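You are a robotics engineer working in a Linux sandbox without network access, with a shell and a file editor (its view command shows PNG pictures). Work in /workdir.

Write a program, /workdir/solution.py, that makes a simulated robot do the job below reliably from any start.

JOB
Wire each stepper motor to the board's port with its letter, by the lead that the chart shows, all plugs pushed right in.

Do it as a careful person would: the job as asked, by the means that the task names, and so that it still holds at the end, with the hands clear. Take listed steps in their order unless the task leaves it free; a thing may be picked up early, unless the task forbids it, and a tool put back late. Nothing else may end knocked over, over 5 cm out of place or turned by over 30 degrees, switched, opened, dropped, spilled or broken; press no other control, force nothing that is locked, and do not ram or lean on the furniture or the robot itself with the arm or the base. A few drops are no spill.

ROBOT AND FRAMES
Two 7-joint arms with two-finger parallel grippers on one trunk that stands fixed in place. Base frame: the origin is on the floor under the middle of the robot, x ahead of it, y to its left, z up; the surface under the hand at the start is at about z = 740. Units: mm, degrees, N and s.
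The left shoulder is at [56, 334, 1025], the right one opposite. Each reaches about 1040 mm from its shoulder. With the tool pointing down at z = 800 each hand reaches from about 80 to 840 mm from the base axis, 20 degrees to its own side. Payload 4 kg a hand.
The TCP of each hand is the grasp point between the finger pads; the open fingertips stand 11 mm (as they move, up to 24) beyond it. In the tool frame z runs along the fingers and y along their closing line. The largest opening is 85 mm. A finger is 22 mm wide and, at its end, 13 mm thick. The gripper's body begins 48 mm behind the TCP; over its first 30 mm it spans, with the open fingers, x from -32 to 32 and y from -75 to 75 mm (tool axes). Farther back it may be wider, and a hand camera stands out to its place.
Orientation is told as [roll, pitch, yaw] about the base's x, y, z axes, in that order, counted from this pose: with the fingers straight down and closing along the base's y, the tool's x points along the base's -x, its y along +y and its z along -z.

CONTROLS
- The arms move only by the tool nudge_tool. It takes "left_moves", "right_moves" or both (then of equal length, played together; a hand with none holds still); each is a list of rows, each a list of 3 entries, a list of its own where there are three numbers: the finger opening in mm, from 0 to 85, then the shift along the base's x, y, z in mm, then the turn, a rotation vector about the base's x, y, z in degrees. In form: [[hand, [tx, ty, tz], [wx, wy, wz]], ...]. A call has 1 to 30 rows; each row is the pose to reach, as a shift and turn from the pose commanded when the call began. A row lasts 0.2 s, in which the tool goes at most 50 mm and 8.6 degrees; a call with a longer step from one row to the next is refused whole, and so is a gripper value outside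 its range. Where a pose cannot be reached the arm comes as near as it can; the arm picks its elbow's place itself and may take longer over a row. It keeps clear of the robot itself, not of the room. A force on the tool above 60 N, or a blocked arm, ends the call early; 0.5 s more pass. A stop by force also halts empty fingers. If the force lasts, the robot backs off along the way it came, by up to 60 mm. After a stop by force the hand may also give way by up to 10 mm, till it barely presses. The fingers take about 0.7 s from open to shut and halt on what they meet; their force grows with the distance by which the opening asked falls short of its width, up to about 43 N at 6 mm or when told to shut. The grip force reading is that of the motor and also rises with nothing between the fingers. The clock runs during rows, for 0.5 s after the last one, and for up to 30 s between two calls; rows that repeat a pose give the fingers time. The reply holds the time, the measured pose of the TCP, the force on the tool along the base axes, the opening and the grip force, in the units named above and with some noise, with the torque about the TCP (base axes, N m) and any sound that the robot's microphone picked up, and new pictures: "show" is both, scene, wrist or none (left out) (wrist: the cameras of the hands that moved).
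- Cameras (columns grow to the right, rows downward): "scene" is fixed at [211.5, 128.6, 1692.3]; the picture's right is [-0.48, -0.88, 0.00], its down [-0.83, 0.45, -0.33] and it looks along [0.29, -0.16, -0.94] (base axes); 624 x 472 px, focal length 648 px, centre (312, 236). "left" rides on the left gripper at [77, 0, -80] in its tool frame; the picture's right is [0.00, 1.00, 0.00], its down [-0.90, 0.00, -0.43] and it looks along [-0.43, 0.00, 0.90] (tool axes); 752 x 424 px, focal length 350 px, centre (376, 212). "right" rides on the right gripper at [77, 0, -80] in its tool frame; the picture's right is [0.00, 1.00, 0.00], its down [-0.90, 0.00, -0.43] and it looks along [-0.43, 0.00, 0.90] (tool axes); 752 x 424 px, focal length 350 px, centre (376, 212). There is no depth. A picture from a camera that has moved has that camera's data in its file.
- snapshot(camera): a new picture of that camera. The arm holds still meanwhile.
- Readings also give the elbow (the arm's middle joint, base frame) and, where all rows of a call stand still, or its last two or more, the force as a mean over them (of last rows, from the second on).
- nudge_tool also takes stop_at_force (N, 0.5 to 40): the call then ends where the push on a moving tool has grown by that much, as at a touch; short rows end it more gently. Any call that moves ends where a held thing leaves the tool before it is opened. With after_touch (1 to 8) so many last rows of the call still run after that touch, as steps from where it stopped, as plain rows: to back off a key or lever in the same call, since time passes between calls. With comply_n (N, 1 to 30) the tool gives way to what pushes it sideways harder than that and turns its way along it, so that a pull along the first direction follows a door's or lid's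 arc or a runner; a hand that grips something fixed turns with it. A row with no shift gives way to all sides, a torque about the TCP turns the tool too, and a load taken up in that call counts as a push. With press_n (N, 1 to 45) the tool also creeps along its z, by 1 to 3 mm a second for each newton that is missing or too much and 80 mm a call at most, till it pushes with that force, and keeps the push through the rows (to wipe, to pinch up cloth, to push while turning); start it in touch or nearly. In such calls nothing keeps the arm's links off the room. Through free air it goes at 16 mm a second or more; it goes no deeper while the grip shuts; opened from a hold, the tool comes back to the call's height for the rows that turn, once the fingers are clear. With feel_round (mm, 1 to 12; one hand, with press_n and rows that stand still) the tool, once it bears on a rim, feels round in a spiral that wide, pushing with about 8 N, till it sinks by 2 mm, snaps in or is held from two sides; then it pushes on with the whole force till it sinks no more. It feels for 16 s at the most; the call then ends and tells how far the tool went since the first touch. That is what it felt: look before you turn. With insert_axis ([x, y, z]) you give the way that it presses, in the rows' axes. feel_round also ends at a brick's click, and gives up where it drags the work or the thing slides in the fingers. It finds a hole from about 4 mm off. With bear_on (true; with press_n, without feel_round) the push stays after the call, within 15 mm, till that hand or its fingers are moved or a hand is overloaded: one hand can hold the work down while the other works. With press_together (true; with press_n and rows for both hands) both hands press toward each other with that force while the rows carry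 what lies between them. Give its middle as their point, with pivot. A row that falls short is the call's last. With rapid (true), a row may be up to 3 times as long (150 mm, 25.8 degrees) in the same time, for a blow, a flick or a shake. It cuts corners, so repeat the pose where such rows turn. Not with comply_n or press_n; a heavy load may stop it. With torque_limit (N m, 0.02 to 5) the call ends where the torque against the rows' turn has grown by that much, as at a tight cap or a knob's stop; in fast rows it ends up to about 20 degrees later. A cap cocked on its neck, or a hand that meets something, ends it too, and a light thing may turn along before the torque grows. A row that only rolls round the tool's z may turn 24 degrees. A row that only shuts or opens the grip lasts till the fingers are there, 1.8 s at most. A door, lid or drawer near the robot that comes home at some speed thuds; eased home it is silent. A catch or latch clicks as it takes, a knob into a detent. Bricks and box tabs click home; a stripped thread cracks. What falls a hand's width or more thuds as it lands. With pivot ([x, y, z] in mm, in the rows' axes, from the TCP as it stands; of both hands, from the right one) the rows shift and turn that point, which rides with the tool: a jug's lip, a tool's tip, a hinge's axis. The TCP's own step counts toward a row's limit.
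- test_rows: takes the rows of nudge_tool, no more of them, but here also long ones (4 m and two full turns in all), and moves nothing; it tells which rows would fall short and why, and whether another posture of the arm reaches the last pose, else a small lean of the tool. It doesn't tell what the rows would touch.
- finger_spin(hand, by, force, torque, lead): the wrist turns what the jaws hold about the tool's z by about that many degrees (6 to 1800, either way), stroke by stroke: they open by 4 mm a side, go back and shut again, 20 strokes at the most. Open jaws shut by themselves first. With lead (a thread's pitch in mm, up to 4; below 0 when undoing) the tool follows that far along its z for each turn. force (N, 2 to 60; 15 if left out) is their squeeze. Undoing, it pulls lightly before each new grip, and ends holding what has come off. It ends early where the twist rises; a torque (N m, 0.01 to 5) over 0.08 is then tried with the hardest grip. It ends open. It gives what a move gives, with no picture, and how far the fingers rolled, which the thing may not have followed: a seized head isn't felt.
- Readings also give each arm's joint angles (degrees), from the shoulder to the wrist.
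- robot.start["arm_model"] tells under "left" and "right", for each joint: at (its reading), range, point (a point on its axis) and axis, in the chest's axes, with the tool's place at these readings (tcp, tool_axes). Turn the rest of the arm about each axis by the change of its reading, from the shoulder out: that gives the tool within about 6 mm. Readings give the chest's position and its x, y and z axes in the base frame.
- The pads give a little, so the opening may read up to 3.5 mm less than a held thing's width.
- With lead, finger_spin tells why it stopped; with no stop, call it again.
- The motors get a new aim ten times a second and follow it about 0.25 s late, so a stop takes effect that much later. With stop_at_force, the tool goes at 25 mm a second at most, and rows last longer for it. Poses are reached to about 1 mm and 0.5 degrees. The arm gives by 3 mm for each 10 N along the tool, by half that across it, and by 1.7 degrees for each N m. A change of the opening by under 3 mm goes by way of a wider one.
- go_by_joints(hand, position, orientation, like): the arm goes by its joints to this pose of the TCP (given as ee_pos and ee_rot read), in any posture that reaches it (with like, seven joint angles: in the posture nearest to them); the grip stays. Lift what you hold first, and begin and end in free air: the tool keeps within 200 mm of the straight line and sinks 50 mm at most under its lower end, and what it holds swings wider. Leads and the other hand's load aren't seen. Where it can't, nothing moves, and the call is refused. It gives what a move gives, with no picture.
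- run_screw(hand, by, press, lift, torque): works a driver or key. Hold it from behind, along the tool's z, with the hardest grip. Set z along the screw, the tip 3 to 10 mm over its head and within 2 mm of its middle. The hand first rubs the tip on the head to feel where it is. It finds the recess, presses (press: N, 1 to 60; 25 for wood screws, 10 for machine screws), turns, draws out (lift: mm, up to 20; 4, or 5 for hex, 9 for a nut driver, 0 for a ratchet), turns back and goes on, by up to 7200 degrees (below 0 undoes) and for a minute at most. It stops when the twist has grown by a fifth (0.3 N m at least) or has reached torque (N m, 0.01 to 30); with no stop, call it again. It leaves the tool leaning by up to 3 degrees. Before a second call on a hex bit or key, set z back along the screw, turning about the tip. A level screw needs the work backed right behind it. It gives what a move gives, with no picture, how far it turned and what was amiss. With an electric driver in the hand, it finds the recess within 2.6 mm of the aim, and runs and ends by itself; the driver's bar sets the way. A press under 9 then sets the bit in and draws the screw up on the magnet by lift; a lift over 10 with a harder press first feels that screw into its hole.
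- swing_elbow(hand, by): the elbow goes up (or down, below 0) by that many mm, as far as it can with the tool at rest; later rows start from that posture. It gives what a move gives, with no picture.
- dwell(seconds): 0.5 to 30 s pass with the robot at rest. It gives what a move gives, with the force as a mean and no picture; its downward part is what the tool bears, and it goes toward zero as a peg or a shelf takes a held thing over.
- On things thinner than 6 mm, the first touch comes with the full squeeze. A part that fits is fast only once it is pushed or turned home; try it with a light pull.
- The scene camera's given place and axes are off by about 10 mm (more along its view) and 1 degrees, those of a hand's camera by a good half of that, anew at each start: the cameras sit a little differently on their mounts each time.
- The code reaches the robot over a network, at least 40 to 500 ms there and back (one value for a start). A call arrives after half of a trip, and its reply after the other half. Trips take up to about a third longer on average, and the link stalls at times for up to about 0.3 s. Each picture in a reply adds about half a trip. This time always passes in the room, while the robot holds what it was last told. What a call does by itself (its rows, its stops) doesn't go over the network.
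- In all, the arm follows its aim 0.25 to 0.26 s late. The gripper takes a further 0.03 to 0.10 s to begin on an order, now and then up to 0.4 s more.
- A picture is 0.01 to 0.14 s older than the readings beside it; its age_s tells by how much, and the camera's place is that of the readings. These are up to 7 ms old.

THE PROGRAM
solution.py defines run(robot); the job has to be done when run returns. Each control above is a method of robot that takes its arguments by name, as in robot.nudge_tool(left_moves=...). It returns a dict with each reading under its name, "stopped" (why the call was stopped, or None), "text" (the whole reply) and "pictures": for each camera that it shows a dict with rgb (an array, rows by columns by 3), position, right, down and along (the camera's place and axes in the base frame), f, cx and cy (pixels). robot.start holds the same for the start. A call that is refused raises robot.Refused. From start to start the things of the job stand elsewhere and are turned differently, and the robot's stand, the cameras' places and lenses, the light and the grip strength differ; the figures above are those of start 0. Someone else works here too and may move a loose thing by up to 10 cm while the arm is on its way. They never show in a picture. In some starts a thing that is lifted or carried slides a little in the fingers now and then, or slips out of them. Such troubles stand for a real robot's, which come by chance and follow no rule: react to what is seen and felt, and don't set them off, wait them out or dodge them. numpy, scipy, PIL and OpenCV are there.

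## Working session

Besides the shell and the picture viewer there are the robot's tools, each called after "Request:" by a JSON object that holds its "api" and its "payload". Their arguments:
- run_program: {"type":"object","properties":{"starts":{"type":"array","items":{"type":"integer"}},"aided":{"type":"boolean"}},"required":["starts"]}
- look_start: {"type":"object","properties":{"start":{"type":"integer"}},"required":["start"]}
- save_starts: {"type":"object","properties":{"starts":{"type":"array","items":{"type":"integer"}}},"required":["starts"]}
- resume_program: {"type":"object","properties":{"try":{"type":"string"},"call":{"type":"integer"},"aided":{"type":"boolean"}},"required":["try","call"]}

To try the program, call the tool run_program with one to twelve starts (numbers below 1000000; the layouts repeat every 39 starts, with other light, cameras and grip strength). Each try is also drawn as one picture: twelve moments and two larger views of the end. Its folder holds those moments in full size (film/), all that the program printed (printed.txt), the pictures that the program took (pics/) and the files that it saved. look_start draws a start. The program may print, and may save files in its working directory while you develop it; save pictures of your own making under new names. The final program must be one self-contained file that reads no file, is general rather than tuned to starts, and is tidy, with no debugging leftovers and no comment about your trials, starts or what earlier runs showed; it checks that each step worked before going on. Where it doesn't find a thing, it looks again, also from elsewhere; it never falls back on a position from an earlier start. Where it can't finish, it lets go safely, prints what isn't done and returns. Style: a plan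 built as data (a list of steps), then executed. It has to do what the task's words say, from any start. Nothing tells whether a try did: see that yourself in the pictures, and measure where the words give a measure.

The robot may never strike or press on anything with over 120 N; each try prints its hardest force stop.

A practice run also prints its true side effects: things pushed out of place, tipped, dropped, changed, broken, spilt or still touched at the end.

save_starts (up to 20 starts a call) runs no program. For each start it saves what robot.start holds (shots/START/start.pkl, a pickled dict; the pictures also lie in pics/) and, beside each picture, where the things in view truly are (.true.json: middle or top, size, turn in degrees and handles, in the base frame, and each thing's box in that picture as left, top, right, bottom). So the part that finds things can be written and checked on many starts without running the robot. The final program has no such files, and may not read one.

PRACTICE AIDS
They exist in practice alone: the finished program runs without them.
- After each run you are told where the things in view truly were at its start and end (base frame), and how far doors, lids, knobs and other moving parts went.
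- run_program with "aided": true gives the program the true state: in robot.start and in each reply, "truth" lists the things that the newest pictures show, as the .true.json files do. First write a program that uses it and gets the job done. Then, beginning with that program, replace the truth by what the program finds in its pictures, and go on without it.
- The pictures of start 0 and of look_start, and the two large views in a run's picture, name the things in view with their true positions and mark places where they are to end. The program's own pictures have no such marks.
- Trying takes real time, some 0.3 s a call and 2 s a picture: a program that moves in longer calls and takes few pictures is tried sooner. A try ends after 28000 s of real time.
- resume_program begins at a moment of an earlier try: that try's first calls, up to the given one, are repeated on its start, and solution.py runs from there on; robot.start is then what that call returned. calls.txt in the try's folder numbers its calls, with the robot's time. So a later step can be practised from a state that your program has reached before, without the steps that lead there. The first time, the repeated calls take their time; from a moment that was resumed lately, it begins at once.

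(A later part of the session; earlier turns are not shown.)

View /workdir/v/a.png

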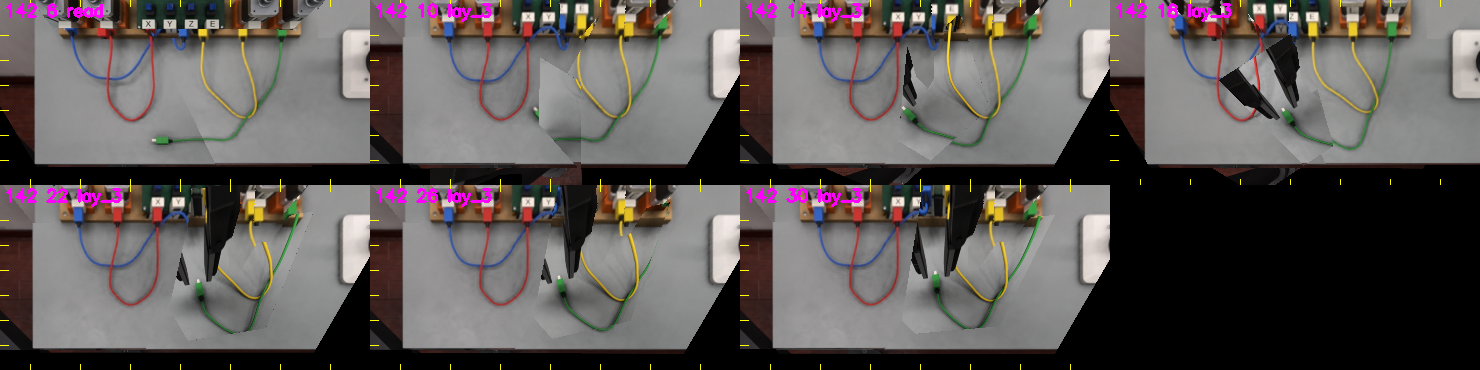

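```bash
cd /workdir && ls && wc -l src/*.py solution.py
```

```text
__pycache__
ba0.py
base.py
build.sh
cache
cachescenes.py
colstat.py
cs.py
dev
e1.py
e10.py
e11.py
e12.py
e13.py
e14.py
e15.py
e16.py
e17.py
e2.py
e3.py
e4.py
e5.py
e6.py
e7.py
e8.py
e9.py
ed.py
exp_common.py
fitdims.py
fitplug.py
g.py
geo.py
lib.py
mont.py
pairs.pkl
pairs.py
pics
rigs.pkl
runs
seq.sh
shots
show.sh
sl.sh
solution.py
src
src_014
src_017
start0
t1.py
t10.py
t11.py
t12.py
t13.py
t14.py
t15.py
t16.py
t17.py
t18.py
t19.py
t2.py
t20.py
t21.py
t22.py
t23.py
t24.py
t25.py
t26.py
t27.py
t28.py
t3.py
t4.py
t5.py
t6.py
t7.py
t8.py
t9.py
v
v.py
    80 src/a_head.py
   103 src/b_pic.py
   114 src/c_model.py
   127 src/d_fit.py
   177 src/e_leads.py
    87 src/f_read.py
   134 src/g_arm.py
   345 src/h_grasp.py
   328 src/i_steps.py
   252 src/j_plan.py
  1788 solution.py
  3535 total
```

```bash
cd /workdir && cat src/a_head.py src/g_arm.py src/h_grasp.py
```

```text
"""Wires four stepper motors to the main board with the leads that the chart shows.

Frames: the base frame is the robot's.  The rig frame has its origin on the bench under the middle of the row of
sockets, x along that row to the right, y into the sockets and z up.  A plug's frame has its origin in the middle
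of the coloured body, x toward the tip and z through a broad face.  Lengths are in mm, angles in degrees.
"""
import itertools
from collections import Counter
from dataclasses import dataclass, field, replace
from functools import cached_property, lru_cache, partial

import cv2
import numpy as np
from scipy.optimize import least_squares
from scipy.spatial.transform import Rotation

BENCH_Z = 740.0
UP = np.array([0.0, 0.0, 1.0])


# ---------------------------------------------------------------- geometry

def unit(v):
    return v / max(np.linalg.norm(v), 1e-9)


def wrap(angle):
    return (angle + 180.0) % 360.0 - 180.0


def turn(vector):
    """Rotation matrix of a rotation vector in degrees."""
    return cv2.Rodrigues(np.radians(np.asarray(vector, float)))[0]


def turn_of(matrix):
    return Rotation.from_matrix(matrix).as_rotvec(degrees=True)


def heading(v):
    return float(np.degrees(np.arctan2(v[1], v[0])))


class Pose:
    """A rigid placement: point = R @ local + p."""

    def __init__(self, p=(0, 0, 0), R=None):
        self.p = np.array(p, float)
        self.R = np.eye(3) if R is None else np.array(R, float)

    def __matmul__(self, other):
        return Pose(self.p + self.R @ other.p, self.R @ other.R)

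    def __call__(self, points):
        return np.asarray(points, float) @ self.R.T + self.p

    def inverse(self):
        return Pose(-self.R.T @ self.p, self.R.T)

    def local(self, points):
        return (np.asarray(points, float) - self.p) @ self.R

    def shifted(self, shift):
        return Pose(self.p + shift, self.R)

    def nudged(self, x):
        """Moved by x[:3] and turned by x[3:6] in its own axes."""
        return self @ Pose(x[:3], turn(x[3:6]))

    def toward(self, other, share):
        return Pose(self.p + share * (other.p - self.p), turn(share * turn_of(other.R @ self.R.T)) @ self.R)

    def gap(self, other):
        return float(np.linalg.norm(other.p - self.p)), float(np.linalg.norm(turn_of(other.R @ self.R.T)))


def flat_pose(x, y, z, yaw):
    return Pose((x, y, z), turn((0, 0, yaw)))


# ---------------------------------------------------------------- moving the arm

WORKING_POSTURE = [0, 45, -40, 60, -150, -80, 0]    # the wrist bent backward, so that it can roll both ways
REACH = (275.0, 718.0)                              # from the shoulder to the wrist
ROWS_A_CALL = 28


class Setback(Exception):
    """A step did not do what it should."""


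class Outdated(Exception):
    """The leads no longer lie as the plan took them to."""


def tool_turn(yaw, lean=0.0, roll=0.0):
    """Fingers down and the camera behind them as seen along `yaw`; the hand leans back, and to the right."""
    return Rotation.from_euler("xyz", (roll, -lean, yaw), degrees=True).as_matrix() @ TOOL_DOWN


def stated_pose(reading, hand):
    roll, pitch, yaw = reading[hand + "_ee_rot"]
    return Pose(reading[hand + "_ee_pos"], tool_turn(yaw, -pitch, roll))


def in_steps(start, way, step, swing=8.0):
    """Poses along straight lines through the way's poses, at most `step` mm and `swing` degrees apart."""
    poses = []
    for last, pose in zip([start] + way, way):
        distance, angle = last.gap(pose)
        count = int(max(distance / step, angle / swing)) + 1
        poses += [last.toward(pose, k / count) for k in range(1, count + 1)]
    return poses


def as_rows(start, poses, opening):
    return [[float(opening), (p.p - start.p).tolist(), turn_of(p.R @ start.R.T).tolist()] for p in poses]


class Arm:
    """The right arm and its camera.  Poses are those of the TCP in the rig frame."""

    def __init__(self, robot):
        self.robot, self.reading, self.sight = robot, robot.start, Sight()
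        self.opening, self.sounds, self.first_pictures = 85.0, [], dict(robot.start["pictures"])
        self.chest = Pose(robot.start["chest position"], np.transpose(robot.start["chest axes"]))

    @property
    def pose(self):
        return self.sight.rig.inverse() @ stated_pose(self.reading, "right")

    @property
    def width(self):
        return self.reading["right_opening"]

    @property
    def in_posture(self):
        joints = self.reading["right_joint angles"]
        return abs(joints[4]) > 80 and joints[5] < 0

    def note(self, reading):
        """Takes in a reply; whether its call ran to the end."""
        self.reading = reading
        self.sounds += [line for line in reading["text"].lower().splitlines() if line.startswith("heard")]
        debug_call(self)  #DBG
        return not reading["stopped"]

    def heard(self, sound):
        return any(sound in line for line in self.sounds)

    def reaches(self, pose, margin=0.0):
        wrist = (self.sight.rig @ pose)((0, 0, -WRIST_BEHIND_TCP))
        return REACH[0] + margin < np.linalg.norm(wrist - self.chest((56, -334, 0))) < REACH[1] - margin

    def can_follow(self, way):
        start = stated_pose(self.reading, "right")
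        poses = in_steps(start, [self.sight.rig @ pose for pose in way], 600, 100)
        return "every row is in reach" in self.robot.test_rows(right_moves=as_rows(start, poses, self.opening))["text"]

    def move(self, way, step=45.0, opening=None, settle=0, show=False, **options):
        """Goes through the poses, then stands for `settle` rows; whether nothing stopped it."""
        self.opening = self.opening if opening is None else opening
        start = stated_pose(self.reading, "right")
        poses = in_steps(start, [self.sight.rig @ pose for pose in way], step)
        poses += poses[-1:] * settle
        while poses:
            part, poses = poses[:ROWS_A_CALL], poses[ROWS_A_CALL:]
            shown = {"show": "wrist"} if show and not poses else {}
            if not self.note(self.robot.nudge_tool(right_moves=as_rows(start, part, self.opening), **shown, **options)):
                return False
            start = part[-1]
        return True

    def go(self, way, **options):
        """A move that has to arrive."""
        if not self.move(way, **options):
            raise Setback(f"the arm stopped on its way ({self.reading['stopped']})")
        distance, angle = self.pose.gap(way[-1])
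        if distance > 18 or angle > 6:
            raise Setback("the arm fell short of its aim")

    def look(self, way, holding=False, **options):
        """Goes along the way and takes a picture at its end."""
        self.go(way, settle=2, show=True, **options)
        return Picture(self.reading["pictures"]["right"], self.sight, self.opening, holding)

    def take_posture(self, pose):
        """Goes to a pose in free air by the joints, into the posture for the work."""
        aim = self.sight.rig @ pose
        angles = Rotation.from_matrix(aim.R @ TOOL_DOWN).as_euler("xyz", degrees=True)
        try:
            self.note(self.robot.go_by_joints(hand="right", position=aim.p.tolist(), orientation=angles.tolist(),
                                              like=WORKING_POSTURE))
        except self.robot.Refused as refusal:
            raise Setback(f"the arm cannot take its posture ({refusal})")

    def viewpoint(self, eye, yaw, lean):
        """The pose that puts the camera at `eye`, drawn back toward the shoulder as far as the reach asks."""
        R = tool_turn(yaw, lean)
        pose = Pose(np.asarray(eye, float) - R @ CAMERA_IN_TOOL.p, R)
        outward = self.sight.rig.R.T @ unit((self.sight.rig(pose.p) - self.chest((56, -334, 0))) * (1, 1, 0))
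        shifts = sorted(np.arange(-200, 201, 10.0), key=abs)
        return next((p for p in (pose.shifted(s * outward) for s in shifts) if self.reaches(p, 10)), pose)

    def park_other_hand(self):
        """Swings the left hand out to its own side, clear of the right arm and of its camera's view."""
        start = stated_pose(self.reading, "left")
        way = [start.shifted((0, 0, max(0, 1120 - start.p[2]))), Pose((380, 420, 1160), tool_turn(40)),
               Pose((170, 640, 1160), tool_turn(80))]
        self.note(self.robot.nudge_tool(left_moves=as_rows(start, in_steps(start, way, 48), 85)))
        if stated_pose(self.reading, "left").gap(way[-1])[0] > 60:
            raise Setback("the left hand did not get out of the way")


# ---------------------------------------------------------------- choosing grasps and ways

CARRY_Z = 62.0
HOVER = 42.0
STAND_OFF_Y = -34.0
TETHER = 300.0                  # how far a lead's plugs may be taken apart
WRIST_YAWS = (-68, 248)
ON_SIDE = 50.0
PLUG_SIDES = np.array([list(itertools.product(np.arange(-11, 12, 2), (y,), np.arange(-5, 6, 2))) for y in (-7.5, 7.5)])
FREE_AREA = np.array([(-250, -212), (275, -75)])    # corners of where a plug is easy to take
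KEEP_OUT = [((327, -135, -9), (700, 30, 22), "bench", ""), ((360, -135, -9), (700, 30, 175), "bench", "")] \
    + [((-700, 118 + 0.6 * z, -9), (700, 500, z + 45), "bench", "") for z in range(0, 270, 45)]


@dataclass
class Scene:
    """The leads as last seen."""
    pictures: list
    plugs: list
    leniency: int = 0           # from 1 on the fingers may press other cables aside, from 2 on doubtful moves will do

    def of(self, colour):
        return [plug for plug in self.plugs if plug.colour == colour]

    def other_end(self, plug):
        return next((other for other in self.of(plug.colour) if other is not plug), None)

    def wired(self):
        """The plugs of the leads that are in at both ends."""
        return [plug for plug in self.plugs if all(end.socket is not None for end in self.of(plug.colour))]

    def wired_colours(self):
        return {plug.colour for plug in self.wired()}

    def without_loose_leads(self, but):
        return Scene(self.pictures, self.wired() + self.of(but))

    @cached_property
    def crossings(self):
        """The pairs of colours of which the first lead lies under the second."""
        return {(a, b) for a, b in itertools.permutations(COLOURS, 2) if lies_under(self.pictures, self.of(a), self.of(b))}

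    @cached_property
    def fixed(self):
        """What the hand must not touch: the rig, the plugs in it, and the bench's space beside and behind it."""
        seated = [block(SOCKET_X[plug.socket], 7.5, -38, 0, 33, 47, "black") for plug in self.plugs if plug.is_home]
        return Model([box[:3] + ("",) for box in rig_boxes()] + KEEP_OUT + seated)

    def around(self, plug, own):
        """Points of all the leads but this plug's half of one, and the given points of that."""
        points = np.r_[lead_points([other for other in self.plugs if other is not plug]), own]
        points[points[:, 2] < 5.0, 2] = CABLE_RADIUS
        return points


@dataclass
class Grasp:
    plug: Plug
    pose: Pose          # of the TCP as the fingers shut
    opening: float      # on the way down
    cost: float
    along: float = 0.0  # how far behind the plug it takes the cable; 0 for the plug itself
    entry: tuple = (0, 0, 0)    # how far off the fingers go down, to slide in from there and push a cable aside

    @property
    def spot(self):
        return self.pose((0, 0, finger_reach(15)))

    def distance_to(self, plug):
        """How much cable there is between the fingers and a plug of this lead."""
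        return self.along if plug is self.plug else CABLE_LENGTH - self.along

    def above(self, height):
        return self.pose.shifted(self.entry).nudged((0, 0, -height, 0, 0, 0))


def pose_over(point, R, opening, floor):
    """The TCP with the tool's axis through the point and the fingertips' lowest corner at `floor`."""
    lowest = 11 * abs(R[2, 0]) + (opening / 2 + 9) * abs(R[2, 1])
    depth = (floor + lowest - point[2]) / R[2, 2]
    return Pose(point + (depth - finger_reach(15)) * R[:, 2], R)


def finger_room(pose, opening, points):
    """How far the points of leads stay outside the space that the fingers pass through."""
    q = pose.local(points)
    q = q[q[:, 2] < finger_reach(15) + CABLE_RADIUS + 0.3]
    beside = abs(q[:, 1]) - opening / 2 - np.interp(finger_reach(15) - q[:, 2], (0, 8), (9, 13))
    return float(np.maximum(abs(q[:, 0]) - 11, beside).min(initial=50.0)) - CABLE_RADIUS


def hand_clear(scene, poses, opening):
    return not any(scene.fixed.meets(pose(hand_points(opening)), 1.5) for pose in poses)


def workable(arm, scene, grasps):
    """Those of the grasps that are in reach and keep the hand clear of the rig, the best first."""
    for grasp in sorted(grasps, key=lambda g: g.cost):
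        if arm.reaches(grasp.pose) and hand_clear(scene, [grasp.pose, grasp.above(0), grasp.above(HOVER)], grasp.opening):
            yield grasp


def pad_bite(pose, plug):
    """The area, in square mm, in which the worse placed pad will lie on the plug's side."""
    ahead = plug.pose.R[:, 0]
    across = unit(np.cross(UP, ahead))
    q = pose.local(Pose(plug.pose.p, np.stack([ahead, across, np.cross(ahead, across)], 1))(PLUG_SIDES))
    return 4.0 * ((abs(q[..., 0]) < 11) & (q[..., 2] < finger_reach(15))).sum(1).min()


def plug_grasps(arm, scene, plug, backs=(3.5, 6.5), leans=(0, 8, 16, 24), turns=(0,)):
    """Grasps across a plug's body whose fingers come down beside the other leads, and whose pads both get a bite."""
    others, grasps = scene.around(plug, densely(plug.cable)[28:]), []
    bodies = np.concatenate([other.body_points() for other in scene.plugs if other is not plug])
    unpressable = np.r_[bodies, others[others[:, 2] > 9]]
    floors = {max(low, plug.pose.p[2] - 6.0) for low in (1.0, 4.8)}
    for about, lean, roll, back, floor, opening in itertools.product(turns, leans, (0, -9, 9), backs, floors, (24, 20)):
        yaw = wrap(plug.yaw + about - 90) + 90
        pose = pose_over(plug.pose((-back, 0, 0)), tool_turn(yaw, lean, roll), opening, floor)
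        bite = pad_bite(pose, plug)
        if not plug.score or bite < 50 or not WRIST_YAWS[0] < yaw < WRIST_YAWS[1]:
            continue
        cost = abs(lean - 10) / 12 + abs(roll) / 4 + abs(back - 3.5) / 3 + (24 - opening) / 4 + about / 120 + max(0, 170 - bite) / 40
        for slide in (0, 16, -16, 26, -26, 36, -36) if roll == 0 and opening == 24 and plug.socket is None else (0,):
            entry = slide * unit(plug.pose.R[:, 0] * (1, 1, 0))
            room = finger_room(pose.shifted(entry), opening, others)
            fits = room > 0.5 or (scene.leniency > 0 and finger_room(pose.shifted(entry), opening, unpressable) > 0.5)
            if fits and (not slide or min(finger_room(pose.shifted(k * entry), opening, bodies) for k in (0, 0.5)) > 0.5):
                grasps.append(Grasp(plug, pose, opening, cost + max(0, 4 - room) + (2 + abs(slide) / 12) * bool(slide), 0.0, entry))
            if room > 4:
                break
    return workable(arm, scene, grasps)


def cable_grasps(arm, scene, plug):
    """Grasps of a plug's half of the cable where it is over the bench, with the fingertips well below it."""
    others, line, grasps = scene.around(plug, plug.body_points()), densely(plug.cable, 2), []
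    for k, about, lean, opening in itertools.product(range(1, len(line) - 2, 2), (0, 180), (0, 15, 30), (18, 11)):
        along, yaw = k * TRACE_STEP / 2, wrap(heading(line[k - 1] - line[k + 1]) + about - 90) + 90
        pose = pose_over(line[k], tool_turn(yaw, lean), opening, max(0.0, line[k, 2] - 11))
        room = finger_room(pose, opening, others)
        if line[k, 2] < 24 and overhang(line[k]) < -12 and room > -0.5 and WRIST_YAWS[0] < yaw < WRIST_YAWS[1]:
            cost = 1.5 + lean / 15 + abs(yaw - 90) / 200 + (18 - opening) / 5 + max(0, 5 - room) / 2 + max(0, line[k, 2] - 9) / 6
            grasps.append(Grasp(plug, pose, opening, cost, along))
    return workable(arm, scene, grasps)


def held_pose(plug, grasp_pose):
    """The plug's pose in the tool frame once the pads have squared it up between them."""
    pose = grasp_pose.inverse() @ plug.pose
    ahead = unit(pose.R[:, 0] * (1, 0, 1))
    across = np.array([0, -np.sign(ahead[0]), 0])
    return Pose(pose.p * (1, 0, 1), np.stack([ahead, across, np.cross(ahead, across)], 1))


def before_socket(socket, grip, y, z=SOCKET_Z):
    """The TCP that holds the plug level and in line with a socket."""
    return flat_pose(SOCKET_X[socket], y, z, 90) @ grip.inverse()


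def way_up_and_out(start, point, height=CARRY_Z):
    """Lifts a held point over the other leads and takes it out from the rig."""
    lifted = start.shifted((0, 0, height - point[2]))
    return [lifted, lifted.shifted((0, min(0, -45 - point[1]), 0))]


def spots_round_loops(scene, plug, socket):
    """Where to carry a plug so that its cable slips out from under the wired loops that it has to pass."""
    (x, y, _), end, spots = plug.pose.p, scene.other_end(plug), []
    for pair in map(scene.of, scene.wired_colours() - {plug.colour}):
        ends, loop = np.array([SOCKET_X[p.socket] for p in pair]), lead_points(pair)
        side, tip = np.sign(x - ends.mean()), loop[loop[:, 1].argmin()]
        if np.all(side * (ends - SOCKET_X[socket]) > 0) and y > tip[1] - 25:
            spot = np.array([tip[0] + 15 * side, max(tip[1] - 38, -215), CARRY_Z])
            if end.socket is not None:
                span = np.sqrt(TETHER ** 2 - (spot[1] - end.pose.p[1]) ** 2)
                spot[0] = np.clip(spot[0], end.pose.p[0] - span, end.pose.p[0] + span)
            spots.append(spot)
    return sorted(spots, key=lambda spot: abs(spot[0] - x))


def way_to_socket(start, grip, socket, spots):
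    held = start(grip.p)
    return way_up_and_out(start, held) + [start.shifted(spot - held) for spot in spots] \
        + [before_socket(socket, grip, y, z) for y, z in ((-66, CARRY_Z), (-46, 54), (STAND_OFF_Y, SOCKET_Z))]


def grasps_for_socket(arm, scene, plug, socket):
    """The grasps from which the plug can go straight into the socket, each with the whole way."""
    if plug.roll > 30:
        return
    spots = spots_round_loops(scene, plug, socket)
    for grasp in plug_grasps(arm, scene, plug):
        grip = held_pose(plug, grasp.pose)
        way = [] if plug.socket == socket else way_to_socket(grasp.pose, grip, socket, spots)
        way.append(before_socket(socket, grip, SEATED_Y + 2))
        if all(arm.reaches(pose) for pose in way) and hand_clear(scene, in_steps(way[0], way[1:-3], 40, 20), 15):
            yield grasp, way


def beyond(points, area=FREE_AREA):
    return np.linalg.norm(points - np.clip(points, *area), axis=-1)


def nearest(spots, points):
    """How far each spot is from the nearest of the points, as seen from above."""
    return np.linalg.norm(spots[..., None, :2] - points[:, :2], axis=-1).min(-1, initial=999.0)


def sprung_out(places, socket):
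    """About where a loose plug comes to lie once its lead's other end is in a socket: the cable pulls or pushes it."""
    span = places - (SOCKET_X[socket], -150)
    before = np.maximum(np.linalg.norm(span, axis=-1, keepdims=True), 1.0)
    return places + span * (np.interp(before, (150, 230, 300, 400), (240, 260, 285, 291)) / before - 1)


def off_limits(points):
    """How far points lie over the bench's edge, on the rig or in the things to its right; below zero clear of these."""
    x, y = points[..., 0], points[..., 1]
    return np.max([overhang(points), np.minimum(x - 335, y + 135), np.minimum(y - 8, 240 - abs(x))], 0)


def stays_on_bench(scene, grasp, shifts):
    """For each shift of a held lead: whether the part that goes with the hand, or is pushed ahead, keeps off the limits."""
    points, held = lead_points(scene.of(grasp.plug.colour))[::3], grasp.spot[:2]
    points = points[points[:, 2] < 25, :2]
    goes = (np.linalg.norm(points - held, axis=1) < 130) | (shifts @ (points - held).T > 0)
    moved = points + np.where(goes, 1.0, 0.3)[..., None] * shifts[:, None]
    return np.all(off_limits(moved) < np.maximum(off_limits(points) + 1, -25), 1)


def trailed(plug, grasp, shifts, pushed):
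    """Where a plug comes to lie after shifts of its lead's held part.

    Held near by, it goes along with the hand.  Held from afar, it trails behind it, or is pushed ahead by this share.
    """
    start, held = plug.pose.p[:2], grasp.spot[:2]
    span = start - held - shifts
    taut = 1 - np.linalg.norm(start - held) / np.maximum(np.linalg.norm(span, axis=1, keepdims=True), 1.0)
    stiff = np.interp(grasp.distance_to(plug), (40, 130), (1, 0))
    return start + stiff * shifts - (1 - stiff) * span * np.maximum(taut, pushed * taut)


def shifts_to_free(scene, plug, grasp, least, judge):
    """Level shifts of the held part of a lead that move its plug by `least` or more, to where it lies free.

    `judge` tells how awkward the places of this plug and of the other one would be for what comes next.  The best few
    shifts are given, with their costs.
    """
    shifts = np.array(list(itertools.product(np.arange(-160, 161, 20.0), repeat=2)))
    start, held, end = plug.pose.p[:2], grasp.spot[:2], scene.other_end(plug)
    places, end_places = trailed(plug, grasp, shifts, 0.0), trailed(end, grasp, shifts, 1.0)
    passed = held + np.linspace(0.1, 1, 10)[:, None, None] * shifts
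    costs = min(grasp.distance_to(plug), 200) / 40 + np.linalg.norm(shifts, axis=1) / 80 + np.maximum(0, beyond(held + shifts) - 30) / 3
    if end.socket is not None:
        anchor, places = np.array([SOCKET_X[end.socket], -70]), sprung_out(places, end.socket)
        before, after = np.linalg.norm(held - anchor), np.linalg.norm(held + shifts - anchor, axis=1)
        costs += np.maximum(0, after - max(before, grasp.distance_to(end) - 85)) / 2 + np.maximum(0, min(before, 110) - after) / 4 \
            + 6.0 * (grasp.distance_to(end) < 130)
    else:
        costs += np.linalg.norm(end_places - end.pose.p[:2], axis=1) / 100 \
            + np.maximum(0, beyond(end_places) - max(beyond(end.pose.p[:2]), 20)) / 6
    others = [other for other in scene.plugs if other.colour != plug.colour]
    cables, bodies = lead_points(others)[::2], np.reshape([other.pose.p for other in others], (-1, 3))
    costs += beyond(places) / 6 + judge(places, end_places) + np.maximum(0, 50 - nearest(places, bodies)) / 8 \
        + np.maximum(0, 38 - nearest(places, cables)) / 12 + np.maximum(0, 28 - nearest(held + shifts, cables)) / 15
    useful = (np.minimum(np.linalg.norm(places - start, axis=1), np.linalg.norm(shifts, axis=1)) >= least) \
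        & stays_on_bench(scene, grasp, shifts) & (nearest(passed, lead_points(scene.wired())[::4]).min(0) > 11)
    return [(costs[k], np.r_[shifts[k], 0]) for k in np.argsort(costs) if useful[k]][:3]


def any_plug_grasps(arm, scene, plug):
    """A few grasps of a loose plug that only have to hold it, however it then sits in the fingers."""
    grasps = plug_grasps(arm, scene, plug, (3.5, 7, -2), (0, 10, 22, 34), (0, 180))
    return list(itertools.islice(grasps, 3 if plug.socket is None else 0))


def shifting_moves(arm, scene, plug, judge):
    """Ways to take a lead by a plug or by its cable and lay it down elsewhere: cost, grasp, way."""
    for holder in scene.of(plug.colour):
        spots = {}
        for grasp in cable_grasps(arm, scene, holder):
            spots.setdefault(grasp.along // 24, grasp)
        for grasp in list(spots.values()) + any_plug_grasps(arm, scene, holder):
            swing = turn((0, 0, np.clip(plug.yaw, -35, 215) - plug.yaw if holder is plug else 0))
            laid = Pose(grasp.spot + swing @ (grasp.pose.p - grasp.spot) + UP, swing @ grasp.pose.R)
            height = CARRY_Z if holder.socket is None else 20.0
            for cost, shift in shifts_to_free(scene, plug, grasp, 25, judge):
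                way = [laid.shifted(shift + 0.75 * height * UP), laid.shifted(shift)]
                yield grasp.cost + cost, grasp, way_up_and_out(grasp.pose, grasp.spot, height) + way


def rolling_moves(arm, scene, plug, judge):
    """Ways to roll a lead that lies on its side over by one of its plugs, far enough to tip the other one too.

    The plug may first be swung toward the rig, to give the hand room beside it.
    """
    for holder in [end for end in scene.of(plug.colour) if end.roll > ON_SIDE]:
        for grasp in any_plug_grasps(arm, scene, holder):
            held = grasp.pose.local(holder.pose.p)
            shifts = shifts_to_free(scene, holder, grasp, 0, judge if holder is plug else lambda own, other: judge(other, own))
            for (cost, shift), side, most in itertools.product(shifts, (-1, 1), (0, 40, 80)):
                spot, swing = np.r_[holder.pose.p[:2], 75.0] + shift, turn((0, 0, np.clip(90 - holder.yaw, -most, most)))
                axis = side * unit(holder.pose.R[:, 0] * (1, 1, 0))
                way = [Pose(spot - R @ held, R) for R in (swing @ turn(angle * axis) @ grasp.pose.R for angle in (0, 74, 60))]
                way.append(way[-1].shifted((1.5 - way[-1](hand_points(grasp.opening))[:, 2].min()) * UP))
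                yield grasp.cost + cost + most / 20 - 3 * way[-1].R[1, 2], grasp, way_up_and_out(grasp.pose, grasp.spot) + way


def moves_to_free(arm, scene, plug, judge):
    """Moves after which the plug should be easy to take: grasps, each with its whole way, the best first."""
    for moves in (rolling_moves, shifting_moves):
        for cost, grasp, way in sorted(moves(arm, scene, plug, judge), key=lambda move: move[0]):
            ends = way + [way[-1].nudged((0, 0, -50, 0, 0, 0))]
            if cost > 14 and scene.leniency < 2:
                break
            if all(arm.reaches(pose) for pose in ends) and hand_clear(scene, in_steps(way[0], ends[1:], 40, 20), grasp.opening):
                grasp.note = round(cost, 2), grasp.plug is plug  #DBG
                yield grasp, way


def rakes(arm, scene, plug):
    """Ways to draw a plug off the rig's plank: the shut fingers go down behind its cable and slide outward."""
    (x, y, _), grasps = plug.pose.p, []
    if plug.socket is not None or not -52 < y < 0 or abs(x) > 265:
        return
    points, line = lead_points(scene.plugs), densely(plug.cable, 2)
    points[:, 2] = np.where(points[:, 2] < 6.0, CABLE_RADIUS, points[:, 2])
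    for k, lean, behind in itertools.product(range(3, min(30, len(line) - 3), 2), (12, 20, 30, 40), (7.0, 5.5, 4.0)):
        R, stretch = tool_turn(90, lean), line[k - 3:k + 4]
        pose = Pose(np.array([line[k, 0], stretch[:, 1].max() + behind, 0]) - R @ (11, 0, finger_reach(0)), R)
        room = finger_room(pose, 0, points)
        if line[k, 2] < 12 and room > -0.5 and np.ptp(stretch[:, 1]) < 14:
            grasps.append(Grasp(plug, pose, 0, abs(k - 7) / 10 + lean / 20 + max(0, 3 - room), k * TRACE_STEP / 2))
    for grasp in workable(arm, scene, grasps):
        way = [grasp.pose.shifted((0, -np.clip(y + 68, 30, 55), 0))]
        if arm.reaches(way[0]) and all(finger_room(pose, 0, lead_points(scene.wired())) > 0 for pose in in_steps(grasp.pose, way, 8)):
            yield grasp, way


def is_ready(arm, scene, plug, socket):
    """Whether the plug can be taken as it lies and go straight into the socket."""
    return any(grasps_for_socket(arm, scene, plug, socket))
```

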